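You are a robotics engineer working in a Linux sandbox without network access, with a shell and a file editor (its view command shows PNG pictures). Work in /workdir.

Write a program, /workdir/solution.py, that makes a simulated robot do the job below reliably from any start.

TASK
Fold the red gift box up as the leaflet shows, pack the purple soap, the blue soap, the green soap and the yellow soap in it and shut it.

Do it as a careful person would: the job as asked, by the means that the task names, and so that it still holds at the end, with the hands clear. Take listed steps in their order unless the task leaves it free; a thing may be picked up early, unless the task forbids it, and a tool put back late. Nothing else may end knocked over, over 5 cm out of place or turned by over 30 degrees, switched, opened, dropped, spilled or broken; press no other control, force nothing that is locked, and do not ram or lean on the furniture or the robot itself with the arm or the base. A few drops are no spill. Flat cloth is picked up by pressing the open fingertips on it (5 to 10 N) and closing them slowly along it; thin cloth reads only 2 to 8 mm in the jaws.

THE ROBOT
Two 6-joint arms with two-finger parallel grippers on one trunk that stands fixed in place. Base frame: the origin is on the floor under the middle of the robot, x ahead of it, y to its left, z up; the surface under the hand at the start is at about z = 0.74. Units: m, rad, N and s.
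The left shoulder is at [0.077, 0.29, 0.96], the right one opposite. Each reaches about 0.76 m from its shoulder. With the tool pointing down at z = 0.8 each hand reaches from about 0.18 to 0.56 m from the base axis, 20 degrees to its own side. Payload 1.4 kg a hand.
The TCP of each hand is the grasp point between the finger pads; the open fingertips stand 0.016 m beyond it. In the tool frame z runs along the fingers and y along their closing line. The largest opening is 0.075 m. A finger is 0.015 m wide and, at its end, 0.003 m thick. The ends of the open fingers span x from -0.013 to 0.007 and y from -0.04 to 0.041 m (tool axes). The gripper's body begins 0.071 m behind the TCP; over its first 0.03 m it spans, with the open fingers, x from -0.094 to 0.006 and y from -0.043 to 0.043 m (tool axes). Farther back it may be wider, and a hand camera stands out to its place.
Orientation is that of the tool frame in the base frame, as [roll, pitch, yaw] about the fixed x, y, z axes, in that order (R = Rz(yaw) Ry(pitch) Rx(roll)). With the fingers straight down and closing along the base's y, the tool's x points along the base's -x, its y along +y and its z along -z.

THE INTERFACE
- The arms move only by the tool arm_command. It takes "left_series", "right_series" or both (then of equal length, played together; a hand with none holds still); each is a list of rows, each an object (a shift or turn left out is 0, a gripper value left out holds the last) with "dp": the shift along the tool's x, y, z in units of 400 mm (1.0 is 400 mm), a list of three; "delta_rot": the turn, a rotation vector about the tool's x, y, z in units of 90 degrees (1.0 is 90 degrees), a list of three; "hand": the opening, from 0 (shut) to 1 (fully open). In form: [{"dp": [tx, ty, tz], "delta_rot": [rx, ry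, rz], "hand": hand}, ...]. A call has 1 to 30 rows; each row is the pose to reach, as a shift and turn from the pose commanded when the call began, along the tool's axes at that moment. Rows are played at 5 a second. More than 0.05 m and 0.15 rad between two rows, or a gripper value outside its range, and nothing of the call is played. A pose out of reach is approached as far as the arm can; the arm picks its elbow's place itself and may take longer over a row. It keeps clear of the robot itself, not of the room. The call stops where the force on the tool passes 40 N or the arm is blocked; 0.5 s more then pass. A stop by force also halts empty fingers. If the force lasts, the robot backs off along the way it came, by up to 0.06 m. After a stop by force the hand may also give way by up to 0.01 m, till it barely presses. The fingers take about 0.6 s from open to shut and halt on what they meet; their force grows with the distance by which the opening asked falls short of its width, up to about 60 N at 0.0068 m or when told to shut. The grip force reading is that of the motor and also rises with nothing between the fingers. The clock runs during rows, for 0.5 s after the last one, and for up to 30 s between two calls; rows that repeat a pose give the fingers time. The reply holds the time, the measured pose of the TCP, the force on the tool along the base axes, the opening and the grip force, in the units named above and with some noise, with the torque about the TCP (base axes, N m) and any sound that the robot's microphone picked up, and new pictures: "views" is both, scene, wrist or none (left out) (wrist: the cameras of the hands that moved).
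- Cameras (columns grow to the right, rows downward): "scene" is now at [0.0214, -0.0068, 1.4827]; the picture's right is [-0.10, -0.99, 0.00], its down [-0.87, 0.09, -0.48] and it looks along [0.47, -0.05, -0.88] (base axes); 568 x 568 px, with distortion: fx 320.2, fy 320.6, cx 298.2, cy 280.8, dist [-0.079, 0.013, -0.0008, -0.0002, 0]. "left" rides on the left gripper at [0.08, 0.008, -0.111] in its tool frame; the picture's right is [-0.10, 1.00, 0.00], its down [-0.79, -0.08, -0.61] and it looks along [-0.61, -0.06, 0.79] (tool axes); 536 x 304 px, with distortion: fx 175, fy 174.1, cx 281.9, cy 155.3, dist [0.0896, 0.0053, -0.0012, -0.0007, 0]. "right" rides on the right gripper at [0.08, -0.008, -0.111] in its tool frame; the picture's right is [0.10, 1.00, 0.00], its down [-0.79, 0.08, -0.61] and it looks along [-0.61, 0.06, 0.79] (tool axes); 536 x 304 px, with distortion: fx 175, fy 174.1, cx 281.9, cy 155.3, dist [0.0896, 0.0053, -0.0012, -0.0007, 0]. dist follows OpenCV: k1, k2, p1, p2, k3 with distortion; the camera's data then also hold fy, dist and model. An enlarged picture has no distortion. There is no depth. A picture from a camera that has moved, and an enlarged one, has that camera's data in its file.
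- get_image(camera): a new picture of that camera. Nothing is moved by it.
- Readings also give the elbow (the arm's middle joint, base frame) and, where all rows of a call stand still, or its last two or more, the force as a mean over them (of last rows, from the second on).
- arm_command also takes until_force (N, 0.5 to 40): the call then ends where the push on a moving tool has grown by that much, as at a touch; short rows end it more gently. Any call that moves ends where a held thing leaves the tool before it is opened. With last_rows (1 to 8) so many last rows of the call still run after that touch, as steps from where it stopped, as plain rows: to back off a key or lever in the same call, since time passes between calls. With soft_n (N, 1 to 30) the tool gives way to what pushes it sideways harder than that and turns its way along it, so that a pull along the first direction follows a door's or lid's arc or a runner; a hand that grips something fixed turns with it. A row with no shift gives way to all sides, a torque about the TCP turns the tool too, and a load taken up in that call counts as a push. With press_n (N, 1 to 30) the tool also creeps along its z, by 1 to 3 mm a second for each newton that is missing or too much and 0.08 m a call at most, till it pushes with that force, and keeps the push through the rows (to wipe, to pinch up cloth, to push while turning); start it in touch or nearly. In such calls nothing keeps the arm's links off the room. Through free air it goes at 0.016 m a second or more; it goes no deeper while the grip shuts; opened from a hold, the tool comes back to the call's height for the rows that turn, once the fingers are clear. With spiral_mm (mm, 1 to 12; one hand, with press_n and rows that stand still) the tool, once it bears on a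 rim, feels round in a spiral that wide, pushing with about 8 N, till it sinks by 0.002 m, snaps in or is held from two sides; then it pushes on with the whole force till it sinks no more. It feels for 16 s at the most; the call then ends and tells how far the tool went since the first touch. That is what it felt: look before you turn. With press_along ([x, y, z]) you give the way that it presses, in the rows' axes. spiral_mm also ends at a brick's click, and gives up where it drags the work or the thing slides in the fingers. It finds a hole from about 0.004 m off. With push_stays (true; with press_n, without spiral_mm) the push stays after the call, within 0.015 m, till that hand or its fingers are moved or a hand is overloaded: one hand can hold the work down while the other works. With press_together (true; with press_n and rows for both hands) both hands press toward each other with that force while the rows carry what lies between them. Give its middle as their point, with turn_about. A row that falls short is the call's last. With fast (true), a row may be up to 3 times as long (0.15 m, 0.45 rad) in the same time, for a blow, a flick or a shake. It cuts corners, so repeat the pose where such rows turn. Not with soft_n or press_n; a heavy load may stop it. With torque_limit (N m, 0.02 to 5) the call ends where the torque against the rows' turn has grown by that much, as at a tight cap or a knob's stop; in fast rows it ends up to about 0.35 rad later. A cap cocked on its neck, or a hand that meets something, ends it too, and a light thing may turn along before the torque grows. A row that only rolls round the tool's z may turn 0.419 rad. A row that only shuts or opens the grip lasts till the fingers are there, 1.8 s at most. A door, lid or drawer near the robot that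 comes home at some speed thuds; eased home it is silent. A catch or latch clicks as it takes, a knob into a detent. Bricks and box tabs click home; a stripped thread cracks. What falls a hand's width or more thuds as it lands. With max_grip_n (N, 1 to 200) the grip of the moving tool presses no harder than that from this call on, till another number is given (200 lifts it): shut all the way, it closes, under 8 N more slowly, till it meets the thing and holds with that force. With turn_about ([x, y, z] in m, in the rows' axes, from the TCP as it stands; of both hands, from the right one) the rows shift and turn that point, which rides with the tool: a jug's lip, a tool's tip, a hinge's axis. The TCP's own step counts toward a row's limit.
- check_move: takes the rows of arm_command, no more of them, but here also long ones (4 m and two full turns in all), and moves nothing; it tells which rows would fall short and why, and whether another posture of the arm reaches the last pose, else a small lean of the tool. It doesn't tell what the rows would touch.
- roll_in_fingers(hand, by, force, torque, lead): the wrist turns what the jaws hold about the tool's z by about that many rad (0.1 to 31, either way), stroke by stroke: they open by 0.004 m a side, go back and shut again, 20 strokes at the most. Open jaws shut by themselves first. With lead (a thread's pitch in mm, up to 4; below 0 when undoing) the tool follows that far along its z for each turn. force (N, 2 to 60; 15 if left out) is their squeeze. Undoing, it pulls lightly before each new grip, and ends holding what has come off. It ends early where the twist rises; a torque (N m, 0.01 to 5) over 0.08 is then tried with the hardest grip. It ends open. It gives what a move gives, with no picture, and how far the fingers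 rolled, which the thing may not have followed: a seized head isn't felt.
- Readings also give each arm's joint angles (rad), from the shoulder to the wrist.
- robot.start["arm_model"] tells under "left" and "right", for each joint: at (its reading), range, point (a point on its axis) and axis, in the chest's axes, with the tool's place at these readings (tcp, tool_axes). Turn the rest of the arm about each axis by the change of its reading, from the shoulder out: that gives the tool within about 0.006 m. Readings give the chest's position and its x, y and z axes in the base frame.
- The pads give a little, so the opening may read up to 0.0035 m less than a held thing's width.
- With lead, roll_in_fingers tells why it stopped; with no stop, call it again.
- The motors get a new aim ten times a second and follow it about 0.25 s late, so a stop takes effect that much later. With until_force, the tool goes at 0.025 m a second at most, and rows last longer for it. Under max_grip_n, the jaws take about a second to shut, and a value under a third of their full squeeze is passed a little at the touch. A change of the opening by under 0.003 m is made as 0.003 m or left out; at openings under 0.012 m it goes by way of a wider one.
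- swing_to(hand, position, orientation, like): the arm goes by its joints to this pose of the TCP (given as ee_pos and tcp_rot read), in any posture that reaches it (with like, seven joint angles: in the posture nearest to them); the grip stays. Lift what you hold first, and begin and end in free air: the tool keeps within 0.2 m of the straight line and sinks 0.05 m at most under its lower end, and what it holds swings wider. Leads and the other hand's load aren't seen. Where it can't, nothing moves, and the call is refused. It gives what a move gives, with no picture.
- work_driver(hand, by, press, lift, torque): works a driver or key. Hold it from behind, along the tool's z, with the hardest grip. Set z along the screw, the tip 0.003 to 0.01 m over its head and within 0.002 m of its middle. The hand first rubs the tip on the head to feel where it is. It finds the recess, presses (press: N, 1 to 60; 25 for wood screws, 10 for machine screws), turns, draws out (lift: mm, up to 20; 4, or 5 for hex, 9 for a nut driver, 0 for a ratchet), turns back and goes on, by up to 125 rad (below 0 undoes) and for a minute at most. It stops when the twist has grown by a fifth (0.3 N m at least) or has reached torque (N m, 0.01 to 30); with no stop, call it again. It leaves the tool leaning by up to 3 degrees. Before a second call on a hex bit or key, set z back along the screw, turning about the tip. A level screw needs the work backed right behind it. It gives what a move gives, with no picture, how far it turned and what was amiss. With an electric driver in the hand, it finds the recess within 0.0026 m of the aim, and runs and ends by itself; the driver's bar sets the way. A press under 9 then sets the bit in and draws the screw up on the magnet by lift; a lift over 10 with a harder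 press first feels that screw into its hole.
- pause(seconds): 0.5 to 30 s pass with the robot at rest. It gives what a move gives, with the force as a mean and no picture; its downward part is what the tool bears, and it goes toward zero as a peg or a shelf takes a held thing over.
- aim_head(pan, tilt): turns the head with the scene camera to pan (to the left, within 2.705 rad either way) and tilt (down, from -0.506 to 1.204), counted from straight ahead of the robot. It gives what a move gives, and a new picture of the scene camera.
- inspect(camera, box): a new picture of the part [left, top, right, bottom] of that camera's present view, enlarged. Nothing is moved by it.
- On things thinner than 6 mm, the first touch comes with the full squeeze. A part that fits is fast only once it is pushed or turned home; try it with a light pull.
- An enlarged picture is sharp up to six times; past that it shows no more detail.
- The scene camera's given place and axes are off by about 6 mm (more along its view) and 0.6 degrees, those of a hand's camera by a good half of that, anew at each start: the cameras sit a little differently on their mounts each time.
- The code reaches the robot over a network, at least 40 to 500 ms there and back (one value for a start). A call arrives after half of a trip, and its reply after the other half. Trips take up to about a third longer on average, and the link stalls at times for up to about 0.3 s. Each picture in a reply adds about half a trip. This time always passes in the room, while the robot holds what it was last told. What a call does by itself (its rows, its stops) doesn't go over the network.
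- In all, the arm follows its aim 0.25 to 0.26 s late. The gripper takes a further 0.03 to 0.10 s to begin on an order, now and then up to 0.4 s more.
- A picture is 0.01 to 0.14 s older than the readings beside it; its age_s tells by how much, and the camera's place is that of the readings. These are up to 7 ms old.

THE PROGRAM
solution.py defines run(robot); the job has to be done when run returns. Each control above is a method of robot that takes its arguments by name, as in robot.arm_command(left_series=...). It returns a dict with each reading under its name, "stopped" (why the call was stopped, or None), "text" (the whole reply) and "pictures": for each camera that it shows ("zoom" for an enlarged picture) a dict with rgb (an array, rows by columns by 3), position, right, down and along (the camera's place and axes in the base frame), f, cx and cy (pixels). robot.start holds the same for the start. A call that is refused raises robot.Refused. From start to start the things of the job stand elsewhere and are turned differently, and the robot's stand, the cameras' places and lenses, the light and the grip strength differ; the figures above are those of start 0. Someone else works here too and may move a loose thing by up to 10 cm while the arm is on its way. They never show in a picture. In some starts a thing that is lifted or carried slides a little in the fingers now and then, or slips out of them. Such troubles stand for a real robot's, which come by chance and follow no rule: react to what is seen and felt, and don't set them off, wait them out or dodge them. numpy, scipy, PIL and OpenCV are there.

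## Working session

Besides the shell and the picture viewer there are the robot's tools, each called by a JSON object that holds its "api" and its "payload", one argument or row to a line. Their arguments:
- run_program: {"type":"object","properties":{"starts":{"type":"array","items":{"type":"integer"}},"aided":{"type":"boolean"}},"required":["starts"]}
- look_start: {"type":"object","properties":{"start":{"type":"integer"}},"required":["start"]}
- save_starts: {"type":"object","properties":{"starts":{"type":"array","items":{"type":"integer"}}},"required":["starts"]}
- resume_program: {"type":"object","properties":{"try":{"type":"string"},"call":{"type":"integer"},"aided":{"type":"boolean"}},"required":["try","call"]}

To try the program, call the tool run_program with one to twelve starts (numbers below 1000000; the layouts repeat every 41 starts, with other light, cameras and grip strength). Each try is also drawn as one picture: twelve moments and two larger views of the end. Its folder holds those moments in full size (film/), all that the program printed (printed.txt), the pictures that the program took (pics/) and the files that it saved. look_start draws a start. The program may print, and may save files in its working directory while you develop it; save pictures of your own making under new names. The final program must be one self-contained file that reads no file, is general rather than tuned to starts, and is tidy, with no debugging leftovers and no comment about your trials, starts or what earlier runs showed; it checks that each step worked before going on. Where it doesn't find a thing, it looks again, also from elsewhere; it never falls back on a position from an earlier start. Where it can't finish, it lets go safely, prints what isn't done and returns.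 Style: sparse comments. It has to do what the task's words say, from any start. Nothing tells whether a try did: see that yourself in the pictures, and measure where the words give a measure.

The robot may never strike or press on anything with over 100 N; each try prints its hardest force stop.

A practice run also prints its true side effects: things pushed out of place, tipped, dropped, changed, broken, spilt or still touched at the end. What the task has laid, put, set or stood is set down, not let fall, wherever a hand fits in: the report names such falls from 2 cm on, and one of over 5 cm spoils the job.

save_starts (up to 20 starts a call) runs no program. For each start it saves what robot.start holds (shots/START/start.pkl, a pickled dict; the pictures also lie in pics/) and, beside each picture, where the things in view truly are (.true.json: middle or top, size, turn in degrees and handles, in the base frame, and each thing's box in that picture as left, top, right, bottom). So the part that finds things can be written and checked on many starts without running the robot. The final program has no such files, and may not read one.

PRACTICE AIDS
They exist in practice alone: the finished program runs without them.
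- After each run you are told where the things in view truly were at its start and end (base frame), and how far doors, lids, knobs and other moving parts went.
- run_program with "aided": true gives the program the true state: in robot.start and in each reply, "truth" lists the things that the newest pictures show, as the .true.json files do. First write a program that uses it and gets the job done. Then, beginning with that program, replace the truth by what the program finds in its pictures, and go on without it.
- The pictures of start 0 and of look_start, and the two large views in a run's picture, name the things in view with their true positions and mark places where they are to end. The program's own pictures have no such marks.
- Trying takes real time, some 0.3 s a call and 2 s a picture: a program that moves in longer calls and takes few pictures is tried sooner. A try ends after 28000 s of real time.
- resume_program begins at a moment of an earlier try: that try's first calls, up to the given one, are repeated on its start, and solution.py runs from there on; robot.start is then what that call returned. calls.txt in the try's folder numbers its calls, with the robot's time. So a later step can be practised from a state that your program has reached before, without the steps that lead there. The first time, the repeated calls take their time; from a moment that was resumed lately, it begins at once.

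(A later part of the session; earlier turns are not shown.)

```bash
cd /workdir; cat src/h_strokes.py
```

```text
# Strokes are laid out for a box at HOME, each for many ways of holding the hand at once.
LEVEL, EVERY_WAY = EX + EY, EX + EY + UP


class Path:
    def __init__(self, liking, line=0):
        self.liking, self.line = liking, line + 0 * liking
        self.poses, self.loads, self.openings, self.boxes = [], [], [], []
        self.marks, self.steered, self.grips = {}, {}, {}

    def add(self, T, opening, box, force=(0, 0, 0), at=None, mark=None, times=1, steer=None, grip=None):
        """A pose, with the force that the hand is to exert there at the given point.
        Along the axes given by steer, the force is then adjusted till the hand is there."""
        tip = T[:, :3, 3]
        force = force + 0 * tip
        if grip:
            self.grips[len(self.poses)] = grip
        self.poses += [T] * times
        self.loads += [np.c_[force, np.cross((tip if at is None else at) - tip, force)]] * times
        self.openings += [opening] * times
        self.boxes += [box] * times
        if mark:
            self.marks[len(self.poses)] = mark
        if steer is not None:
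            self.steered[len(self.poses)] = steer

    def row_of(self, wanted):
        return next((row for row, mark in self.marks.items() if mark == wanted), None)

    def attitudes(self):
        return self.poses[:, len(self.boxes) // 2, :3, :3]

    def stack(self):
        self.poses, self.loads = np.stack(self.poses, 1), np.stack(self.loads, 1)
        self.openings = np.array(self.openings)
        return self

    def finish(self, moving, most, rng, allowed=True):
        """Drops the ways in which the hand would run into the table or the box."""
        self.stack()
        self.spare = np.where(allowed, 99.0, -1.0) + 0 * self.liking
        for i in spaced(len(self.boxes), 12):
            left = self.spare > 0
            P = hand_spheres(self.poses[left, i], self.openings[i])
            spare = off_things(P, [TOP] + self.boxes[i].blocks(moving), True) / MM
            self.spare[left] = np.minimum(self.spare[left], spare * 3)
        keep = rng.permutation(np.flatnonzero(self.spare > 0))[:most]
        for name in ("poses", "loads", "spare", "liking", "line"):
            setattr(self, name, getattr(self, name)[keep])
        self.keys = key_steps(self.poses[:20], self.loads[:20]) if len(keep) else []
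        return self


def spaced(n, most):
    return np.unique(np.linspace(0, n - 1, most).round().astype(int))


def key_steps(poses, loads):
    """The few steps that differ most from each other."""
    look = np.concatenate([poses[..., :3, 3], poses[..., :3, 2] * 0.2, poses[..., :3, 0] * 0.1, loads[..., :3] * 0.003], -1)
    unlike = np.linalg.norm(look[:, :, None] - look[:, None], axis=-1).mean(0)
    keys = list(np.unravel_index(np.argmax(unlike), unlike.shape))
    while len(keys) < 6 and unlike[keys].min(0).max() > 0.025:
        keys.append(np.argmax(unlike[keys].min(0)))
    return keys


class Job:
    """What one hand does to some panels while the other holds the box, and how they should stand after it."""

    def __init__(self, work, helper, moving, after):
        self.work, self.helper, self.moving, self.after = work, helper, moving, after
        latch = work.row_of("latch")
        self.keys = np.unique([*work.keys, *helper.keys, *((latch, latch + 1) if latch else ())]).astype(int)
        self.corners = np.concatenate([work.boxes[i].corners() for i in spaced(len(work.boxes), 8)])


def leaning(rng, count, most):
    way, yaw = rng.uniform(0, 2 * np.pi, (2, count))
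    lean = most * DEG * np.sqrt(rng.uniform(0, 1, count))
    return frame(np.c_[np.sin(lean) * np.cos(way), np.sin(lean) * np.sin(way), -np.cos(lean)],
                 np.c_[np.cos(yaw), np.sin(yaw), 0 * yaw])


def lean_of(R):
    return np.arccos(np.clip(-R[..., 2, 2], -1, 1)) / DEG


def astride(out, lean, tilt, flip):
    """A hand whose jaws close across a crease: its axes, the way to its outer finger, the way down its pads
    and the offset from the lowest corner of the fingertips to their middle."""
    lean = (lean + 0 * tilt)[:, None] * DEG
    down, across = -(UP * np.cos(lean) + out * np.sin(lean)), out * np.cos(lean) - UP * np.sin(lean)
    R = frame(down, flip[:, None] * np.cross(UP, out)) @ turn(tilt[:, None] * DEG * EY)
    return R, across, down, -down * 0.007 * np.abs(np.sin(tilt * DEG))[:, None]


def finger_edges():
    up = np.arange(0, 67, 3.0)
    thick = np.interp(up, [0, 15, 30, 48, 66], [3, 6, 12, 20, 27])
    straight, slanted = 7 + up / 33, -7 - np.interp(up, [0, 15, 30, 66], [0, 14, 29, 62])
    return MM * np.concatenate([np.c_[x, y * thick, -up] for x, y in ((straight, 0), (straight, 1), (slanted, 0), (slanted, 0.8))])


ONE_FINGER = finger_edges()
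SHUT_FINGERS = np.r_[ONE_FINGER, ONE_FINGER * [1, -1, 1]]


def against(box, name, T, points):
    """Brings the hand along the panel's normal until it touches the outer face. Returns poses and contacts."""
    F, (middle, half) = box.frames[name], EXTENT[name]
    local = inv(F) @ T
    P = points @ np.swapaxes(local[:, :3, :3], 1, 2) + local[:, None, :3, 3]
    height = np.where((np.abs(P[..., :2] - middle[:2, 3]) < half[:2]).all(-1), P[..., 2], P[..., 2] - 0.03)
    contact = P[np.arange(len(P)), np.argmax(height, 1)]
    depth = contact[:, 2:] + HALF_CARD
    return shifted(T, -depth * F[:3, 2]), apply(F, contact - depth * UP)


def resting(points, R):
    """Poses in which the lowest corner of the shut fingertips just touches these points."""
    return pose(points + UP * (np.abs(R[:, 2, :2]) @ [0.007, 0.003])[:, None], R)


def pin(work, low, high, press, rng, across=EX):
    """Shut fingertips that hold the card on the table against the other hand's push.
    At a latch, they go to the top of the front wall in between."""
    latch, count = work.row_of("latch"), len(work.boxes)
    R = leaning(rng, 8000 if latch else 1600, 55)
    spot = np.c_[rng.uniform(low, high, (len(R), 2)) * MM, np.full(len(R), TABLE + 2 * HALF_CARD)]
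    T = resting(spot, R)
    path = Path(-lean_of(R) / 20, spot @ across)
    felt = work.row_of("table") or min(work.steered)
    end = -np.sign(R[:, :1, 2]) * rng.uniform(0.05, 0.082, (len(R), 1))
    for i, (box, push) in enumerate(zip(work.boxes, work.loads[..., :3].sum(0) / max(1, len(work.loads)) * LEVEL)):
        if latch and i in (latch, latch + 1):
            height, force = (51.5, 22) if i == latch else (74, 0)
            path.add(resting(box.point(0, -84, height) + end * EX, R), 0, box, -force * UP)
            continue
        first, last = (0, count) if not latch else (0, latch) if i < latch else (latch + 2, count)
        early = min(i - first, 1.7 * (last - 1 - i))
        height, force = np.interp(early, [0, 1, 2, 3], [0.04, 0.012, 0.003, 0]), np.interp(early, [2, 3, 5], [0, 5, press])
        force = min(force, np.interp(i, [felt - 1, felt + 2], [6, press]))
        path.add(shifted(T, height * UP), 0, box, -force * UP - push * max(0, 1 - 6 / (np.linalg.norm(push) + 1e-6)))
    if not latch:
        return path.finish((), 450, rng)
    crosswise, slope = np.abs(R[:, 1, 0]), -R[:, 2, 0] * np.sign(R[:, 1, 0])
    path.liking += 6 * (crosswise - 1) - 8 * np.abs(slope)
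    return path.finish((), 900, rng, (crosswise > 0.45) & (-0.2 < slope) & (slope < 0.4))


TILTS = (-40, -30, -20, -10, 0, 10, 20, 30, 40)


def seat(path, T, opening, box, out, at, squeeze, feels):
    """Brings the outer fingertip down beside a panel, feels for the table, and slides it against the edge."""
    outside = shifted(T, 0.007 * out)
    path.add(shifted(outside, 0.04 * UP + 0.008 * out), opening, box, times=1 if path.poses else 3)
    path.add(shifted(outside, 0.012 * UP + 0.002 * out), opening, box)
    path.add(shifted(outside, 0.005 * UP), opening, box, steer=EVERY_WAY)
    for force in feels:
        path.add(outside, opening, box, -force * UP, at, "table", 2)
    for down, inward in ((5, 0.5), (4, 1), (3, 1.1)):
        path.add(T, opening, box, -down * UP * bool(feels) - inward * squeeze * out, at)


def prise(path, box, names, edge_on_panel, out, tilt, flip):
    """A flat panel is too stiff for friction alone. So the inner fingertip bears on the card beside it,
    the jaws squeeze its edge, and the hand rolls it up."""
    edge = apply(box.but(dict.fromkeys(names, 0)).frames[names[-1]], edge_on_panel)
    shares, goal, heel = ([1], 27, 0.018) if len(names) == 1 else ([0, 0.57, 0.43], 57, 0.023)
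    span = edge_on_panel[0, 0] + heel
    heel = edge - span * out + 2 * HALF_CARD * UP

    def held(outer, lean, opening):
        R, across, _, rise = astride(out, lean, tilt, flip)
        return pose(outer - across * opening / 2 + rise, R)

    def row(T, opening, X, on_heel, on_edge, **more):
        down = on_heel + on_edge
        path.add(T, opening, X, -down * UP - 9 * out, heel + (edge - heel) * on_edge / down, **more)

    seat(path, held(edge, 7, span), span, box, out, edge, 8, (4, 13))
    row(held(edge, 4.8, span), span, box, 3, 4)
    row(held(edge, 2.6, span), span, box, 7, 4, mark="press")
    row(held(edge, 2.6, span), span, box, 17, 3, mark="press")
    row(held(edge, 2.6, span), span - 0.012, box, 17, 3, mark="press", times=10, grip=18)
    for angle in (0.5, 3, *range(7, goal + 1, 5)):
        X = box.but(zip(names, angle * np.array(shares)))
        outer = apply(X.frames[names[-1]], edge_on_panel)
        line = (outer - heel)[0]
        T = held(outer, -np.arctan2(line[2], line @ out) / DEG, np.linalg.norm(line))
        row(T, span - 0.012 - 0.008 * (angle > 32), X, 19, -min(6, angle / 2.5) * shares[-1] ** 0.5,
            mark="press" if angle in (12, 32) else None)
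    T = held(edge + UP * 0.02 + 0.004 * out, -8, span + 0.006)
    path.add(T, span + 0.007, X, times=2, grip=200)
    path.add(shifted(T, 0.015 * UP + 0.004 * out), span + 0.007, box)


def lever(box, names, length, angles, moment, leans, alongs, rng, finish):
    """The outer pad, pressed against a panel's free edge, lifts it by friction and folds it over."""
    name, out = names[-1], np.cross(box.frames[names[0]][:3, 1], UP)
    flip, which, tilt, along = every((1, -1), range(len(leans)), TILTS, alongs)
    first, last = np.array(leans, float)[which.astype(int)].T
    edge_on_panel = MM * np.c_[length + 0 * along, along, -1.5 + 0 * along]
    line = apply(box.frames[name], edge_on_panel) @ np.cross(UP, out)
    path = Path(-np.abs(first - 12) / 6 - np.abs(tilt) / 14 - np.abs(along - np.mean(alongs)) / 40, line)
    if apply(box.frames[name], edge_on_panel[0])[2] < TABLE + 0.007:
        prise(path, box, names, edge_on_panel, out, tilt, flip)
    start, top = sum(angles[0]), max(sum(angles[-1]), 100)
    squeeze, steps = np.interp(start, [0, 7, 40], [9, 7, 2]), []
    for state in angles:
        X, angle = box.but(zip(names, state)), sum(state)
        F = X.frames[name]
        R, across, down, rise = astride(out, first + (last - first) * max(0, angle - 60) / (top - 60), tilt, flip)
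        opening = np.interp(angle, [30, 80], [0.05, 0.03])
        edge = apply(F, edge_on_panel)
        if not steps:
            below = min(0.014, edge[0, 2] - TABLE)
        depth = np.interp(angle - start, [25, 60], [below, 0.012]) if start > 3 else below
        on_edge = (across @ F[:3, 0] > 0)[:, None]
        tip = edge + depth * np.where(on_edge, down, -F[:3, 0])
        at = np.where(on_edge, edge, tip)
        push = moment(angle) / ((at - F[:3, 3]) @ F[:3, :1]) * min(1, (angle - start) / (14 + 0.5 * start))
        force = push * F[:3, 2] - np.interp(angle - start, [20, 60], [squeeze, 1 if start > 3 else 6]) * F[:3, 0]
        steps.append((pose(tip - across * opening / 2 + rise, R), opening, X, force, at))
    T, opening, X, _, at = steps[0]
    seat(path, T, opening, X, out, at, squeeze, (4, 13) if start < 3 else (5,) if below < 0.014 else ())
    for down in (2, 0.6):
        path.add(T, opening, X, -down * UP - 1.1 * squeeze * out, at)
    check = start < 30
    for state, step in zip(angles[1:], steps[1:]):
        if check and sum(state) >= start + 21:
            path.add(*step, "held", steer=UP)
            check = False
        elif sum(state) > start + 30 and start > 3:
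            path.add(*step, "deepest" if state is angles[-1] else None, steer=EVERY_WAY)
        else:
            path.add(*step)
    for T, opening, X, _, _ in steps[::-1][:finish]:
        path.add(T, opening, X)
    path.add(shifted(T, 0.025 * UP + 0.008 * out), opening, X)
    path.add(shifted(T, 0.045 * UP + 0.012 * out), opening, X, times=3)
    return path.finish(names, 250, rng)


def rising(start, goal):
    start = start if start >= 9 else 7
    early = [start + a for a in (0, 2, 5, 9, 15, 21, 28, 35) if start + a < goal and (start < 30 or a % 15 == 0)]
    return [(a,) for a in early + [a for a in (55, 70, 85, 100, 114, 127, 138, 148, 162) if early[-1] + 5 < a < goal - 5] + [goal]]


LEANS = (15, 0), (8, 0), (8, -10)


def fold_side(box, name, rng):
    def moment(angle):
        return np.interp(angle, [25, 60, 130, 138, 146, 155], [0.26, 0.13, 0.2, 0.36, 0.55, 0.62])

    work = lever(box, [name], 48.2, rising(box.angles[name], 157), moment, LEANS, (-35, 0, 35), rng, 7)
    after = {name: 86, "front ear" + name[-1]: -32, "back ear" + name[-1]: -32}
    return Job(work, pin(work, (-40, -55), (40, 55), 17, rng, box.frames[name][:3, 1]), [name], after)


def fold_wing(box, name, rng):
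    def moment(angle):
        return np.interp(angle, [25, 60, 160, 172], [0.22, 0.12, 0.2, 0.35])

    alongs = np.sign(FLAT[name][1, 1]) * np.array([-8, 14, 36])
    work = lever(box, [name], 40, rising(box.angles[name], 172), moment, LEANS, alongs, rng, 7)
    return Job(work, pin(work, (-45, 190), (45, 275), 17, rng, box.frames[name][:3, 1]), [name], {name: 96})


def fold_flap(box, name, rng):
    def moment(angle):
        return np.interp(angle, [25, 60], [0.22, 0.12])

    work = lever(box, [name], 38.8, rising(box.angles[name], 122), moment, LEANS, (-30, 0, 30), rng, 4)
    return Job(work, pin(work, (-50, 145), (50, 240), 17, rng, -EX), [name], {name: 68})


def raise_front(box, name, rng):
    names = ["front", "rim", "inner"]
    now = np.array([box.angles[n] for n in names])
    way = np.array([(0, 0, 0), (1, 1, 1), (2, 2, 2), (4, 4, 4), (8, 8, 7), (12, 13, 10), (18, 20, 12), (27, 26, 12),
                    (42, 30, 11), (57, 32, 10), (72, 32, 10), (84, 32, 10)])
    way = list(way + np.linspace(1, 0, len(way))[:, None] * (now if now @ [2, 1, 1] > 9 else [0, 7, 4]))
    work = lever(box, names, 44.6, way, lambda angle: 0.12, ((15, 0), (8, 0), (8, -15)), (-18, 0, 18), rng, 4)
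    return Job(work, pin(work, (-42, -10), (42, 70), 17, rng), names, {"front": 40, "rim": 6, "inner": 13})


LATCHED = {"front": 89.4, "rim": 85, "inner": 95, "front ear+": 90, "front ear-": 90, "side+": 89, "side-": 89}
# Three angles, how far from its crease the inner wall is touched, the opening and the push.
ROLL = [(0, 0, 0, 34, 60, 0), (64, 0, 0, 34, 60, 1), (86, 4, 30, 34, 60, 2), (88, 6, 56, 33, 60, 3),
        (88, 8, 78, 33, 60, 3.5), (88, 10, 94, 33, 58, 4), (88, 11, 108, 34, 55, 4), (88, 12, 120, 35, 48, 4),
< truncated lines 296-307 >
...lean) / 8 - np.abs(tilt) / 16)
    now = np.minimum([box.angles[n] for n in names], [82, 46, 70])
    way = ROLL
    if curled(box):
        # Rolled before, the wall is stood up by the outer finger.
        way = [(*row[:4], opening, row[5]) for row, opening in zip(way[6:], (37, 33, 30, 27, 23))]
        for share in np.linspace(0, 1, 5):
            X = box.but({"front": now[0] + (85 - now[0]) * share})
            R, across, down, rise = astride(-EY, 0.8 * (88 - X.angles["front"]), tilt, flip)
            at = apply(X.frames["front"], MM * np.c_[48 + 0 * along, along, -1.5 + 0 * along])
            T = pose(at + 0.009 * down - across * 0.02 + rise, R)
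            if not share:
                path.add(shifted(T, 0.04 * UP - 0.02 * EY), 0.05, X, times=3)
                path.add(shifted(T, 0.012 * UP - 0.006 * EY), 0.05, X, times=2, steer=EVERY_WAY)
            path.add(T, 0.04, X, 2.5 * share * X.frames["front"][:3, 2], at)
    for *state, reach, opening, push in way:
        state = np.maximum(state, now)
        X, opening = box.but(zip(names, state)), opening * MM
        F = X.frames["inner"]
        R, across, _, rise = astride(-EY, lean * np.interp(sum(state[1:]), [90, 140], [1, 0]), tilt, flip)
        T = pose(apply(F, MM * np.c_[reach + 0 * along, along, 0 * along]) + across * opening / 2 + rise, R)
        inward = np.c_[np.ones(len(R)), -np.sign(dot(R[..., 1], across)), np.ones(len(R))]
        T, at = against(X, "inner", T, (ONE_FINGER + EY * opening / 2) * inward[:, None])
        if not path.poses:
            path.add(shifted(T, 0.04 * UP - 0.02 * EY), opening, X, times=3)
            path.add(shifted(T, -0.008 * EY - 0.016 * F[:3, 2]), opening, X, times=2, steer=EVERY_WAY)
        firm = sum(state) > 180
        path.add(T, opening, X, push * F[:3, 2], at, times=1 + firm, steer=EY + UP if firm else None)
    X = box.but(zip(names, (90, 90, 90)))
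    for opening, height in ((20, 15), (15.5, 15), (12.1, 15)):
        T = pose(X.point(0, opening / 2 - 88, height) + along[:, None] * MM * F[:3, 1] + rise, R)
        path.add(T, opening * MM, X, times=2)
    path.add(T, opening * MM, X, -3 * UP, mark="latch", times=5)
    path.add(T, opening * MM, X, -3 * UP, times=7)
    path.add(T, 0.034, X, times=3)
    for height in (0.02, 0.045, 0.065, 0.065, 0.065):
        path.add(shifted(T, height * UP), 0.034, X)
    work = path.finish(names + ["front ear+", "front ear-"], 250, rng)
    helper = pin(work, (-65, 10), (65, 70), 17, rng, 0 * EX)
    return Job(work, helper, names, LATCHED)


def sweep(box, name, middle, swing):
    """The steps of shut fingers round an ear, and for which ways of holding them only their tips will touch it.
    Until the sides are locked, the touch has to be low down."""
    front = name.startswith("front")
    goal, height = (145, -0.01) if front else (176, 0.004)
    start, steps, sure = box.angles[name], [], True
    for share in np.linspace(0, 1, 15):
        angle = start + (goal - start) * share
        X = box.but({name: angle})
        F, R = X.frames[name], turn(swing * (share - 0.5)) @ middle
        axes = F[:3, :3] * [1, np.sign(F[2, 1]), 1]
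        along, up, ahead = np.moveaxis(SHUT_FINGERS @ np.swapaxes(R, 1, 2) @ axes, -1, 0)
        tips = (SHUT_FINGERS[:, 2] > -0.022) & (up < 0.012)
        lead = np.where(tips, ahead, -1).max(1, keepdims=True)
        weight = tips * np.exp((ahead - lead) / 0.003)
        radius = 0.039 - (weight * along).sum(1, keepdims=True) / weight.sum(1, keepdims=True)
        overhang = (-0.05 if front and angle < 50 else 0.55) * np.maximum(up - 0.007, 0)
        sure &= ~(~tips & (along + radius < 0.066) & (up + height < 0.029) & (ahead > lead + overhang)).any(1)
        T = pose(F[:3, 3] + np.c_[radius, height + 0 * lead, -HALF_CARD - lead] @ axes.T, R)
        push = np.interp(angle, [130, 175], [1.8, 3.4]) * min(1, (angle - start) / 20)
        steps.append((T, 0, X, push * F[:3, 2], F[:3, 3] + axes @ [0.039, height, -HALF_CARD]))
    return steps, sure


def fold_ear(box, name, rng):
    front, ways = name.startswith("front"), []
    for batch in range(14 if front else 3):
        middle = leaning(rng, 2500, 50)
        swing = rng.normal(0, [0.2, 0.2, 0.7], (len(middle), 3)) * (rng.uniform(size=(len(middle), 1)) < 0.7)
        sure = sweep(box, name, middle, swing)[1]
        ways.append((middle[sure], swing[sure]))
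    middle, swing = map(np.concatenate, zip(*ways))
    steps = sweep(box, name, middle, swing)[0]
    path = Path(-np.linalg.norm(swing, axis=1) - lean_of(middle) / 25)
    outside = shifted(steps[0][0], -0.009 * box.frames[name][:3, 2])
    for up in (0.05, 0.03, 0.012, 0.004, 0):
        path.add(shifted(outside, up * UP), 0, box, steer=None if up else EVERY_WAY)
    for i, step in enumerate(steps):
        path.add(*step, "deepest" if step is steps[-1] else None, steer=LEVEL if i > 6 and i % 2 == 0 else None)
    for (T, _, X, _, _), up in zip(steps[-2::-1], (0, 0, 0, 0.005, 0.02, 0.05)):
        path.add(shifted(T, up * UP), 0, X, times=3 if up == 0.05 else 1)
    work = path.finish([name], 250, rng)
    return Job(work, pin(work, (-65, -60), (65, 60), 12, rng, 0 * EX), [name], {name: 77 if front else 96})


def raise_lid(box, name, rng):
    """The outer pad lifts the lid by its flap and swings it up."""
    flip, first, tilt, along = every((1, -1), (32, 24), TILTS, (-30, 0, 30))
    path = Path((first - 32) / 4 - np.abs(tilt) / 14 - np.abs(along) / 30, -along * MM)
    back, lid = box.angles["back"], box.angles["lid"]
    start, steps = back + lid, []
    for gain in [g for g in (0, 4, 10, 18, 27, 36, 46, 57, 68, 79, 90) if g == 0 or start + g <= 94]:
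        X = box.but({"back": back + 0.1 * gain, "lid": lid + 0.9 * gain})
        F, angle = X.frames["lid"], start + gain
        R, across, down, rise = astride(EY, first + np.interp(angle, [60, 110], [0, -6]), tilt, flip)
        edge = apply(F, MM * np.c_[164.5 + 0 * along, along, -1.5 + 0 * along])
        depth = max(np.interp(angle, [30, 68], [-0.006, 0.025]), min(0.02, 0.2 * np.sin(start * DEG) - 0.006))
        on_edge = (across @ F[:3, 0] > 0)[:, None]
        tip = edge + depth * np.where(on_edge, down, -F[:3, 0])
        force = 1.2 * min(1, gain / 14) * F[:3, 2] - np.interp(angle, [30, 60], [5, 0]) * F[:3, 0]
        steps.append((pose(tip - across * 0.036 + rise, R), 0.072, X, force, np.where(on_edge, edge, tip)))
        if gain == 0:
            slide = down
    T, opening, X, force, at = steps[0]
    for up in (0.055, 0.03, 0.012, 0.004, 0):
        path.add(shifted(T, 0.01 * EY - up * slide), opening, X, steer=None if up else EVERY_WAY)
    for share in (0.2, 0.6, 1):
        path.add(T, opening, X, share * force, at)
    for step in steps[1:]:
        path.add(*step)
    for T, opening, X, _, _ in [s for s in steps[::-1] if s[2].angles["back"] + s[2].angles["lid"] > 33]:
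        path.add(T, opening, X)
    path.add(shifted(T, 0.025 * EY + 0.02 * UP), opening, X)
    path.add(shifted(T, 0.035 * EY + 0.06 * UP), opening, X, times=2)
    work = path.finish(["lid", "flap"], 250, rng)
    return Job(work, pin(work, (-50, -55), (50, 40), 14, rng, -EX), ["lid", "flap"], {"lid": 31, "back": 2})


def behind_lid(box, at, lean, tilt, along, flip):
    """Shut fingers whose tips touch the lid's outer face so far up it, and where they touch."""
    F, R = box.frames["lid"], astride(EY, lean, tilt, flip)[0]
    touch = apply(F, MM * np.c_[at + 0 * along, along, -1.5 + 0 * along])
    ends = SHUT_FINGERS[SHUT_FINGERS[:, 2] == 0] @ np.swapaxes(R, 1, 2)
    return pose(touch - (ends @ F[:3, 2]).max(1)[:, None] * F[:3, 2], R), touch


def get_under_lid(path, box, peak, *hand):
    """The fingertips lift the lid to a peak angle, so that its edge doesn't catch on the hand behind them."""
    back, start = box.angles["back"], box.angles["back"] + box.angles["lid"]
    T = behind_lid(box, 148, *hand)[0]
    path.add(shifted(T, 0.04 * EY), 0, box, times=3)
    for angle in np.linspace(start, max(peak, start), 7):
        X = box.but({"lid": angle - back})
        at = np.interp(angle, [55, 75, 104], [148, 122, 80])
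        T, touch = behind_lid(X, at, *hand)
        path.add(T, 0, X, min(1, (angle - start) / 40) * 170 / at * X.frames["lid"][:3, 2], touch)


def wedge(box, lean, tilt, along, flip):
    """Shut fingers whose tips have got under the back wall's top edge, and where they touch it."""
    R, across, _, rise = astride(EY, lean, tilt, flip)
    edge = apply(box.frames["back"], MM * np.c_[48 + 0 * along, along, -1.5 + 0 * along])
    depth = min(0.008, edge[0, 2] - TABLE - 0.0055)
    return pose(edge - depth * (EY + UP) + across * 0.003 + rise, R), edge


def raise_back(box, name, rng):
    """Shut fingers wedge under the raised lid and push the back wall up by its top edge."""
    flip, lean, tilt, along = every((1, -1), (56, 50), TILTS, (-40, -20, 0, 20, 40))
    path = Path((lean - 56) / 3 - np.abs(tilt) / 14 - np.abs(along) / 30, -along * MM)
    start, steps = box.angles["back"], []
    for gain in [g for g in (0, 3, 6, 10, 15, 22, 30, 39, 48, 56, 62) if g == 0 or start + g <= 66]:
        back = start + gain
        X = box.but({"back": back, "lid": max(74 - back, box.angles["lid"], 42)})
        T, at = wedge(X, lean, tilt, along, flip)
        push = np.interp(gain, [0, 10], [0.3, 1]) * np.interp(back, [25, 40, 60], [8, 5, 4])
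        slope = np.interp(back, [5, 10, 16, 35, 60], [-15, 12, 38, 36, 15]) * DEG
        steps.append((T, 0, X, push * (UP * np.sin(slope) - EY * np.cos(slope)), at))
    T, _, X, _, _ = steps[0]
    if start < 25:
        T = resting(T[:, :3, 3] * LEVEL + TABLE * UP, T[:, :3, :3])
    get_under_lid(path, box, 104, lean, tilt, along, flip)
    path.steered[len(path.poses)] = LEVEL
    path.add(shifted(T, 0.012 * EY + 0.05 * UP), 0, X)
    path.add(shifted(T, 0.025 * EY + 0.02 * UP), 0, X)
    path.add(shifted(T, 0.025 * EY + 0.004 * UP), 0, X, steer=EVERY_WAY)
    if start < 25:
        path.add(shifted(T, 0.02 * EY), 0, X, -4 * UP, mark="table", times=2)
    path.add(shifted(T, 0.018 * EY), 0, X)
    path.add(shifted(T, 0.008 * EY), 0, X)
    for step in steps:
        path.add(*step, "deepest" if step is steps[-1] else None, steer=EVERY_WAY if step is steps[-1] else None)
    for T, _, X, _, _ in [s for s in steps[::-1] if s[2].angles["back"] > 25] or steps:
        path.add(T, 0, X)
    for out, up in ((0.02, 0), (0.045, 0.01), (0.07, 0.03), (0.07, 0.03)):
        path.add(shifted(T, out * EY + up * UP), 0, X)
    work = path.finish(["lid", "back", "flap"], 250, rng)
    return Job(work, pin(work, (-55, -25), (55, 35), 17, rng, -EX), ["back", "lid"], {"back": 25, "lid": 42})


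def shut_lid(box, name, rng):
    """One hand stands the back wall up by its top edge and slides on up the lid, bearing it down.
    The other backs the front wall and then pushes the flap in behind it."""
    names = ["back", "lid", "flap"]
    flip, first, last, tilt, along = every((1, -1), (56, 48), (12, 26, 40), TILTS, (-20, 0, 20))
    work = Path((first - 56) / 4 - np.abs(last - 26) / 14 - np.abs(tilt) / 14 - np.abs(along) / 15)
    back, lid = min(box.angles["back"], 60), min(box.angles["lid"], 50)

    def bear(back, lid, at, push, pull=0.0, away=0, flap=box.angles["flap"], **more):
        """The fingertips so far up the lid, pushing against it and pulling along it."""
        X = box.but({"back": back, "lid": lid, "flap": flap})
        T, touch = behind_lid(X, at, first + (last - first) * np.clip((at - 15) / 75, 0, 1), tilt, along, flip)
        work.add(shifted(T, away * np.ones(3)), 0, X, X.frames["lid"][:3, :3] @ [pull, 0, push], touch, **more)

    if back + lid < 55:
        get_under_lid(work, box, 70, first, tilt, along, flip)
    else:
        bear(back, lid, 3, 0, away=0.08 * EY + 0.012 * UP)
    bear(back, lid, 3, 0, away=0.04 * EY + 0.008 * UP)
    bear(back, lid, 3, 0, away=0.012 * EY, steer=EVERY_WAY)
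    for share, at in ((0, 3), (0.2, 3), (0.4, 3), (0.6, 3), (0.78, 4), (0.92, 6), (1, 9)):
        bear(back + (90 - back) * share, lid + 4 * share, at, 1 + 3.2 * share ** 0.5, share)
    # A crease that has been bent before gives sooner.
    soft = np.clip((lid - 15) / 28, 0, 1)
    for at, early, late in ((15, 0.4, 0.08), (22, 0.55, 0.13), (30, 0.7, 0.2), (40, 0.82, 0.28), (52, 0.92, 0.4),
                            (66, 0.97, 0.6), (82, 1, 0.8), (100, 1, 1)):
        push = min(4.5, (150 - 50 * soft) / at + 0.5)
        bear(90, lid + (69 - lid) * (late + (early - late) * soft), at, push, 0.6 * push)
    bear(90, 69, 100, 1.3, 1, mark="deepest", steer=EVERY_WAY)
    backing = len(work.poses)
    for push, flap in ((1.3, 60), (1.3, 60), (1.3, 60), (1.3, 60), (1.3, 60), (1.8, 80), (2.6, 100), (3, 110), (3, 110)):
        bear(90, 69, 100, push, push / 2, flap=flap)
    for lid, push in ((73, 5), (77, 6), (81, 6), (84, 6), (84, 5), (84, 4), (84, 4), (88, 5), (91, 7), (91, 9), (91, 9)):
        bear(90, lid, 100, push, 0.3 * push, flap=186 - lid)
    for away in (0, 0.01 * UP, 0.02 * EY + 0.05 * UP):
        bear(90, 90, 100, 0, away=away, flap=90)

    horn = leaning(rng, 8000, 48)
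    P = SHUT_FINGERS @ np.swapaxes(horn, 1, 2)
    P -= P[..., 2].min(1)[:, None, None] * UP
    lead = [np.where(np.abs(P[..., 2] - z) < 0.004, P[..., 1], -1).max(1) for z in (0.003, 0.02, 0.038)]
    horn = horn[np.all([(-0.25 < slope) & (slope < 0) for slope in np.diff(lead, axis=0) / 0.0175], 0)]
    stop = turn([25 * DEG, 0, 0]) @ horn
    helper = Path(-np.abs(np.arcsin(horn[:, 0, 2])) * 4)

    def guide(R, y, z, push=0.0, above=0):
        P = SHUT_FINGERS[SHUT_FINGERS[:, 2] == 0] @ np.swapaxes(R, 1, 2)
        tip = box.point(0, y, z) - np.c_[np.zeros(len(R)), P[..., 1].max(1), P[..., 2].min(1)]
        helper.add(pose(tip, R), 0, work.boxes[len(helper.poses)], push * EY, tip + above * MM * UP)

    for y, z in ((-115, 50), (-100, 34), (-90, 32)):
        guide(stop, y, z)
    while len(helper.poses) < backing:
        guide(stop, -88.5, 32, max(0, -0.7 * work.loads[len(helper.poses)][0, 1] - 0.5))
    guide(stop, -105, 36)
    guide(stop, -120, 58)
    for y, push in ((-122, 0), (-108, 0), (-95, 0), (-84, 1.5), (-72, 3.5), (-64, 5), (-64, 5)):
        guide(horn, y, 57, push, 15)
    for y, push in ((-67, 5), (-70, 5), (-73, 5), (-75, 3), (-85, 0), (-105, 0)):
        guide(horn, y, 57, push, 5)
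    while len(helper.poses) < len(work.poses):
        guide(horn, -120, 70)
    return Job(work.finish(names, 250, rng), helper.finish(["flap", "lid"], 350, rng), names,
               {"back": 87.5, "lid": 94, "flap": 86})


STAGES = [(fold_side, ("side+", "side-")), (fold_ear, ("front ear+", "front ear-")), (raise_front, ("front",)),
          (roll_front, ("inner",)), (fold_ear, ("back ear+", "back ear-")), (fold_wing, ("wing+", "wing-")),
          (fold_flap, ("flap",)), (raise_lid, ("lid",)), (raise_back, ("back",)), (shut_lid, ("shut",))]
```

```bash
cd /workdir; sed -n 293,310p src/h_strokes.py; cat src/l_soap.py
```

```text
# Three angles, how far from its crease the inner wall is touched, the opening and the push.
ROLL = [(0, 0, 0, 34, 60, 0), (64, 0, 0, 34, 60, 1), (86, 4, 30, 34, 60, 2), (88, 6, 56, 33, 60, 3),
        (88, 8, 78, 33, 60, 3.5), (88, 10, 94, 33, 58, 4), (88, 11, 108, 34, 55, 4), (88, 12, 120, 35, 48, 4),
        (89, 15, 128, 36, 42, 4), (90, 22, 130, 37, 35, 4), (90, 32, 130, 37, 28, 4)]


def curled(box):
    return box.angles["rim"] + box.angles["inner"] > 80


def roll_front(box, name, rng):
    """The inner finger rolls the wall's top over the ears; then both fingers take the double wall."""
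    names = ["front", "rim", "inner"]
    flip, lean, tilt, along = every((1, -1), (-8, 0, 10), TILTS, (-46, -23, 0, 23, 46))
    path = Path(-np.abs(lean) / 8 - np.abs(tilt) / 16)
    now = np.minimum([box.angles[n] for n in names], [82, 46, 70])
    way = ROLL
    if curled(box):
SPOTS = [(x, y) for y in (39, -26) for x in (-40, 40)]
OPEN_FOR_SOAP, SHUT_ON_SOAP, OFF_SOAP = 0.07, 0.03, 0.053


def soap_grips(alongs=(-0.026, -0.02, -0.011, 0, 0.011, 0.02, 0.026)):
    """Poses of a hand in a soap's axes; the jaws close across its width."""
    flip, tilt, along = every((0, 180), range(-56, 57, 7), alongs)
    R = turn(flip[:, None] * DEG * UP) @ turn(tilt[:, None] * DEG * EY) @ np.diag([-1.0, 1, -1])
    height = -0.005 + 0.007 * np.abs(np.sin(tilt * DEG))
    return pose(np.c_[along, 0 * along, height], R), -np.abs(tilt) / 14 - np.abs(along) * 100


def stances(T, rolls, pitches=(0,)):
    """A soap at T, also tipped a little with one edge still down."""
    roll, pitch = every(rolls, pitches) * DEG
    R = turn(roll[:, None] * EX) @ turn(pitch[:, None] * EY)
    return T @ pose(UP * (np.abs(R[:, 2]) @ SOAP / 2 - SOAP[2] / 2)[:, None], R), -(np.abs(roll) + np.abs(pitch)) * 12


def soap_points(T):
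    return apply(T, every((-0.5, -0.17, 0.17, 0.5), (-0.5, 0, 0.5), (-0.5,)).T * SOAP)


def lowest_way(rig, name, hand, postures, grip):
    """The hand's poses by way of these postures, each as low as is clear; or None."""
    arm = rig.arm[hand]
    counts = np.abs(np.diff(postures, axis=0)).max(1) / 0.1 + np.linalg.norm(np.diff(arm.at(postures)[:, :3, 3], axis=0), axis=1) / 0.025
    poses = arm.at(np.concatenate([np.linspace(a, b, int(n) + 3) for a, b, n in zip(postures, postures[1:], counts)]))
    under = np.array([soap_points(T) for T in poses @ inv(grip)])
    drop = UP * (TABLE - under[..., 2].min(1))[:, None]
    poses, under = shifted(poses, drop), under + drop[:, None]
    if rig.room.depth(under.mean(1)).min() < 0.03:
        return None
    blocks = rig.box.blocks() + rig.room.soap_blocks([name]) + rig.room.fixtures
    heights = np.full(len(poses), np.inf)
    for height in (0.015, 0.036, 0.066, 0.085):
        todo = np.flatnonzero(np.isinf(heights))
        todo = todo[distances(under[todo] + height * UP, blocks).min(1) > 0.012 + 0.013 * (height < 0.03)] if len(todo) else todo
        if len(todo):
            heights[todo[rig.merit(hand, shifted(poses[todo], height * UP), SOAP[1], without=[name]) > 1]] = height
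    if np.isinf(heights).any():
        return None
    heights = np.max([np.pad(heights, 2, "edge")[i:i + len(heights)] for i in range(5)], 0)
    return shifted(poses, heights[:, None] * UP)


def low_way(rig, name, hand, first, last, grip):
    """The lowest way from above the soap to above its goal: straight, or round what stands between."""
    a, b = rig.arm[hand].solve(np.array([first, last]))
    middle, aside = rig.arm[hand].at((a + b) / 2), np.cross(UP, unit(gap(first, last)[:3] + 1e-6))
    vias = [[]] + [[rig.arm[hand].solve(shifted(middle, d * aside))] for d in (0.06, -0.06, 0.12, -0.12, 0.19, -0.19)]
    ways = [lowest_way(rig, name, hand, np.array([a, *via, b]), grip) for via in vias]
    return min((way for way in ways if way is not None), key=lambda way: (way[:, 2, 3] - first[2, 3]).sum(), default=None)


def any_way(rig, name, hand, first, last, grip):
    """A way over the table that may rise higher."""
    arm, room, other = rig.arm[hand], rig.room, rig.body(OTHER[hand])
    blocks = [TOP] + rig.box.blocks() + room.soap_blocks([name]) + room.fixtures

    def spare(q):
        P = np.array([soap_points(T) for T in arm.at(q) @ inv(grip)])
        return np.minimum.reduce([room.clearance(spheres(hand, q, SOAP[1]), rig.box, [other], [name]),
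                                  distances(P, blocks).min(1) - 0.012, room.depth(P.mean(1)) - 0.02])

    ends = arm.solve(shifted(np.array([first, last]), 0.04 * UP))
    way = spare(ends).min() > 0 and leeway(arm.asked(ends)).min() > 0 and find_way(*ends, spare, 0.005, rig.rng)
    return np.array([arm.at(ends[0])] + poses_along(arm, way, 0.03)) if way else None


def plan_carry(rig, name, start, goals, likings):
    """The best way to take a soap to one of these poses: the hand, its poses on the way and the goal."""
    grips, liking = soap_grips()
    starts, start_liking = stances(start, (0, -11, 11))
    options = []
    for hand in SIDE:
        merit = rig.merit(hand, starts[:, None] @ grips, OPEN_FOR_SOAP, without=[name], touching=True)
        value = np.where(merit > 0, np.minimum(merit, 8) + start_liking[:, None] + liking, -99)
        mine = []
        for g in np.argsort(-value.max(0))[:max(24, 6000 // len(goals))]:
            s = np.argmax(value[:, g])
            if value[s, g] < -90:
                break
            merit = rig.merit(hand, goals @ grips[g], OFF_SOAP, without=[name], touching=True)
            total = np.where(merit > 0, np.minimum(merit, 8) + likings + value[s, g], -99)
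            mine += [(total[k], hand, g, s, k) for k in np.argsort(-total)[:2] if total[k] > -90]
        options += sorted(mine, reverse=True)[:14]
    options.sort(reverse=True)
    for find, (_, hand, g, s, k) in [(low_way, option) for option in options] + [(any_way, option) for option in options[:4]]:
        first, last = starts[s] @ grips[g], goals[k] @ grips[g]
        way = find(rig, name, hand, first, last, grips[g])
        if way is not None:
            return hand, first, way, last, goals[k]
    return None


def take(rig, name, hand, first):
    """Looks at the soap from close by, feels with open fingers what it lies on, and grips it. Gives the hand's pose."""
    rig.travel(hand, shifted(first, 0.05 * UP), OPEN_FOR_SOAP)
    offset = soap_offset(rig, name, hand)
    if offset is None:
        return None
    first = offset @ first
    floor = shifted(first, -0.005 * UP)
    if not rig.play({hand: between(rig.aim(hand), floor, 0.013) + [rig.loaded(hand, floor, -2 * UP)] * 2}):
        return None
    first = shifted(first, np.clip((rig.where(hand) - floor)[2, 3], -0.008, 0.025) * UP)
    return first if rig.play({hand: [first] + [(first, SHUT_ON_SOAP)] * 4}) else None


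def carry(rig, name, hand, first, way, last, goal):
    def holding():
        return SOAP[1] - 0.007 < rig.width(hand) < SOAP[1] + 0.008

    taken = take(rig, name, hand, first)
    done = taken is not None and holding()
    if done:
        across = between(taken, shifted(way[0], max(0, (taken - first)[2, 3]) * UP), 0.015) + list(way[1:])
        lower = between(way[-1], shifted(last, 0.001 * UP), 0.012) + [last]
        done = all(rig.play({hand: rows}) and holding() for rows in (across, lower))
    if done:
        rig.play({hand: [(last, OFF_SOAP)] * 4 + between(last, shifted(last, 0.07 * UP), 0.02)})
        rig.room.soaps[name] = level(goal, TABLE + 2 * HALF_CARD * in_tray(rig.box, goal))
    else:
        if holding():
            rig.move(hand, shifted(rig.where(hand), -0.08 * UP), step=0.008, until_force=12)
        rig.back_off(hand)
    rig.stand_aside(hand)
    see_soaps(rig)


def packed(box, T):
    """Whether a soap lies flat in the tray and leaves room for the wings and the flap."""
    P = apply(inv(box.T), soap_points(T)) / MM
    return np.abs(P[:, 0]).max() < 82 and P[:, 1].min() > -64 and P[:, 1].max() < 83 and P[:, 2].max() < 8


def packing_hand(box):
    """The hand on the side away from the lid."""
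    return min(SIDE, key=lambda hand: SIDE[hand] * box.T[1, 1])


def table_spots(rig, name, passed, hand):
    """Poses on the table near a hand that are clear of the other soaps and of these points."""
    room, shoulder = rig.room, np.array([0.06, 0.3 * SIDE[hand], TABLE])
    middle = apply(inv(room.edge), shoulder)[1]
    depth, along, yaw = every(np.arange(0.042, 0.42, 0.02), middle + np.arange(-0.6, 0.6, 0.02), (0, 25, -25, 90))
    P = apply(room.edge, np.c_[depth, along, 0 * depth + SOAP[2] / 2])
    x, y, _ = (P - shoulder).T
    near = (np.hypot(x, y) < np.where(yaw < 90, 0.675, 0.5)) & (P[:, 0] > 0.26) & (distances(P, room.fixtures) > 0.08)
    spots = pose(P, turn((np.arctan2(y, x) + yaw * DEG)[:, None] * UP))[near & (room.depth(P) > 0.04)]
    P = np.array([soap_points(T) for T in spots])
    clear = cKDTree(passed[:, :2]).query(P[..., :2], distance_upper_bound=0.1)[0].min(1) > 0.02
    return spots[clear & (distances(P, room.soap_blocks([name])).min(1) > 0.027)]


def ease(rig, hand, spots, box, grips=None):
    """How well a hand could take a soap from each of these poses, were the other soaps gone."""
    grips, liking = grips or soap_grips((-0.011, 0.011))
    merit = rig.merit(hand, spots[:, None] @ grips, OPEN_FOR_SOAP, box, True, HUES, True)
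    return np.where(merit > 0, np.minimum(merit, 8) + liking + 5, 0).max(1)


def set_down_at(rig, name, spots, liking):
    order = np.argsort(-liking - rig.rng.uniform(0, 1, len(liking)))
    for some in (order[:100], rig.rng.permutation(order[100:])[:150]):
        goals = np.concatenate([spots[some], spots[some] @ pose(R=turn(np.pi * UP))])
        plan = len(some) and plan_carry(rig, name, rig.room.soaps[name], goals, np.tile(liking[some], 2))
        if plan:
            carry(rig, name, *plan)
            return True
    return False


def hooks(T, way, rng):
    """Poses in which the shut fingers lie over the soap's edge, so that they can draw it this way."""
    back = -way @ T[:3, :3]
    axis = np.argmax(np.abs(back[:2]) / SOAP[:2] ** 0.5)
    edge = np.clip(back * SOAP[axis] / 2 / abs(back[axis]), 0.009 - SOAP / 2, SOAP / 2 - 0.009)
    edge[axis] = np.sign(back[axis]) * SOAP[axis] / 2
    out = np.sign(back[axis]) * np.eye(3)[axis]
    R = leaning(rng, 6000, 68)
    R = R[(lean_of(R) > 40) & (R[:, :, 2] @ out > 0.4)]
    P = SHUT_FINGERS @ np.swapaxes(R, 1, 2)
    rows = np.arange(len(R))
    lowest = P[rows, np.argmin(P[..., 2], 1)]
    behind = (lowest @ out)[:, None] - P @ out - 0.009
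    k = np.argmin(np.where(behind > 0, P[..., 2], 1), 1)
    good = (behind[rows, k] < 0.004) & (P[rows, k, 2] - lowest[:, 2] > 0.0028)
    return T @ pose(edge + UP * SOAP[2] / 2 - P[rows, k], R)[good]


def draw_nearer(rig, name):
    """Draws a soap that no hand can take hold of toward one of them."""
    T, room = rig.room.soaps[name], rig.room
    blocks = rig.box.blocks() + room.soap_blocks([name]) + room.fixtures
    options = []
    for hand, angle in itertools.product(SIDE, range(-45, 46, 15)):
        shoulder = unit([0.06 - T[0, 3], 0.3 * SIDE[hand] - T[1, 3], 0])
        way = turn(angle * DEG * UP) @ shoulder
        lengths = np.arange(0.01, 0.085, 0.01)
        P = soap_points(T) + UP * 0.003 + lengths[:, None, None] * way
        free = (distances(P, blocks).min(1) > np.minimum(lengths / 2, 0.012)) & (room.depth(P).min(1) > 0.015)
        shift = 0.01 * np.cumprod(free).sum() * way
        if shift @ shoulder > 0.018:
            poses = hooks(T, way, rig.rng)
            merit = np.minimum(*(rig.merit(hand, shifted(poses, d), 0, without=[name]) for d in (0 * shift, shift)))
            value = np.where(merit > 0, np.minimum(merit, 6) - lean_of(poses) / 5, -99)
            gain = shift @ shoulder * 100 + 3 * (hand == packing_hand(rig.box))
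            options += [(value[k] + gain, hand, poses[k], shift) for k in np.argsort(-value)[:1] if value[k] > -90]
    if not options:
        return False
    _, hand, start, shift = max(options, key=lambda option: option[0])
    press(rig, hand, start, 3, shift, 1.1)
    rig.stand_aside(hand)
    room.soaps[name] = shifted(T, shift)
    see_soaps(rig)
    return True


def park(rig, name, passed, box):
    """Takes a soap to a spot clear of these points, from which it can be fetched when the box stands so."""
    spots = table_spots(rig, name, passed, packing_hand(box))
    value = ease(rig, packing_hand(box), spots, box)
    spots, value = spots[value > 4], value[value > 4]
    blocked = (np.linalg.norm(spots[:, None, :2, 3] - spots[:, :2, 3], axis=-1) < 0.08).sum(1)
    return set_down_at(rig, name, spots, value - 7 * blocked / max(len(spots), 1))


def fetch(rig, name, passed):
    """Brings a soap that is hard to reach better within reach of the packing hand."""
    hand = packing_hand(rig.box)
    now = ease(rig, hand, rig.room.soaps[name][None], rig.box)[0]
    if now > 9.5:
        return False
    spots = table_spots(rig, name, passed, hand)
    value = ease(rig, hand, spots, rig.box)
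    return set_down_at(rig, name, spots[value > now + 2], value[value > now + 2]) or (now < 7 and draw_nearer(rig, name))


def loose_soaps(rig):
    names = [name for name, T in rig.room.soaps.items() if not (folded(rig.box, "back") and in_tray(rig.box, T))]
    return sorted(names, key=lambda name: rig.room.soaps[name][0, 3])


def in_the_way(rig, points, margin):
    tree = cKDTree(points[:, :2])
    return [name for name in loose_soaps(rig)
            if tree.query(soap_points(rig.room.soaps[name])[:, :2])[0].min() < margin]


def clear_the_table(rig, now, later, box):
    """Moves the soaps out of the way of what comes now, and if it can be, of all that comes later too."""
    for _ in range(14):
        far = [name for name in loose_soaps(rig) if ease(rig, packing_hand(box), rig.room.soaps[name][None], box)[0] < 3]
        if not (any(any(park(rig, name, later, box) for name in group) or any(fetch(rig, name, now) for name in group)
                    for group in (far, in_the_way(rig, later, 0.011)))
                or any(park(rig, name, now, rig.box) for name in in_the_way(rig, now, 0.011))):
            return


def free_spots(rig, name):
    """Poses in the tray that are clear of the other soaps, with how much they are liked."""
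    box, goals, likings = rig.box, [np.zeros((0, 4, 4))], [[]]
    for (x, y), flip in itertools.product(SPOTS, (0, np.pi)):
        T = pose(box.point(x, y, 3) + UP * SOAP[2] / 2, box.T[:3, :3] @ turn(flip * UP))
        if distances(soap_points(T) + 0.005 * UP, rig.room.soap_blocks([name])).min() > 0.002:
            poses, liking = stances(T, (0, -12, 12), (0, -9, 9, -18, 18))
            goals.append(poses)
            likings.append(liking)
    return np.concatenate(goals), np.concatenate(likings)


def pack_one(rig, name):
    goals, likings = free_spots(rig, name)
    plan = len(goals) and plan_carry(rig, name, rig.room.soaps[name], goals, likings)
    if plan:
        carry(rig, name, *plan)
    return bool(plan)


def hand_on(rig, name):
    """Takes a soap to a spot from which fewer moves bring it into the tray."""
    grips, liking = soap_grips((-0.011, 0.011))
    spots = np.concatenate([rig.rng.permutation(table_spots(rig, name, rig.box.footprint(), hand))[:400] for hand in SIDE])
    spots = spots[np.linalg.norm(spots[:, :2, 3] - rig.room.soaps[name][:2, 3], axis=1) > 0.03]
    starts, ends = (np.array([rig.merit(hand, poses[:, None] @ grips, opening, None, True, [name], True) for hand in SIDE])
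                    for poses, opening in ((spots, OPEN_FOR_SOAP), (free_spots(rig, name)[0], OFF_SOAP)))
    for moves in (1, 2):
        ends = ends.max(1, keepdims=True, initial=0)
        value = np.where((starts > 3) & (ends > 0.5), np.minimum(starts, 8) + np.minimum(ends, 5) + liking, 0).max((0, 2))
        if set_down_at(rig, name, spots[value > 2], value[value > 2]):
            return True
        ends = starts[:, value > 2]
    return False


def make_room(rig, names):
    """Moves the box to where one of these soaps can be put in, or else anywhere away from them."""
    room, (grips, _) = rig.room, soap_grips()
    places, cost = places_around(room, rig.box, True)
    inside, corners = inv(rig.box.place) @ free_spots(rig, names[0])[0][::4], rim_of(rig.box.but(T=HOME))
    options = []
    for k in np.argsort(cost + rig.rng.uniform(0, 1.5, len(cost))):
        box = rig.box.but(T=places[k] @ HOME)
        if (cost[k] > 0.7 and box_fits(room, corners, places[k]) > 10
                and way_for_box(room, rig.box, places[k], room.soap_blocks(rig.inside()))[1] > 0.003):
            merit = [np.minimum(*(rig.merit(hand, poses[:, None] @ grips, OPEN_FOR_SOAP, box, True, HUES, True).max(0, initial=0)
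                                  for poses in (np.array([room.soaps[name] for name in names]), places[k] @ inside)))
                     for hand in SIDE]
            options.append((min(np.max(merit), 5) - cost[k] / 2, k))
        if len(options) > 60:
            break
    if options:
        move_box(rig, places[max(options)[1]])


def pack(rig):
    """Puts the soaps in one by one. Those out of reach are brought nearer; if that doesn't help, the box is moved."""
    for to_go in range(len(HUES), 0, -1):
        for attempt in range(14):
            see_box(rig)
            names = [name for name in HUES if not packed(rig.box, rig.room.soaps[name])]
            if len(names) < to_go:
                break
            names = list(np.roll(names, -(attempt // 2)))
            ways = (pack_one,) if attempt % 5 == 4 else (pack_one, hand_on, draw_nearer)
            if not any(way(rig, name) for way in ways for name in names):
                make_room(rig, names)
        else:
            raise Failed("the soaps are not all in the box")
```

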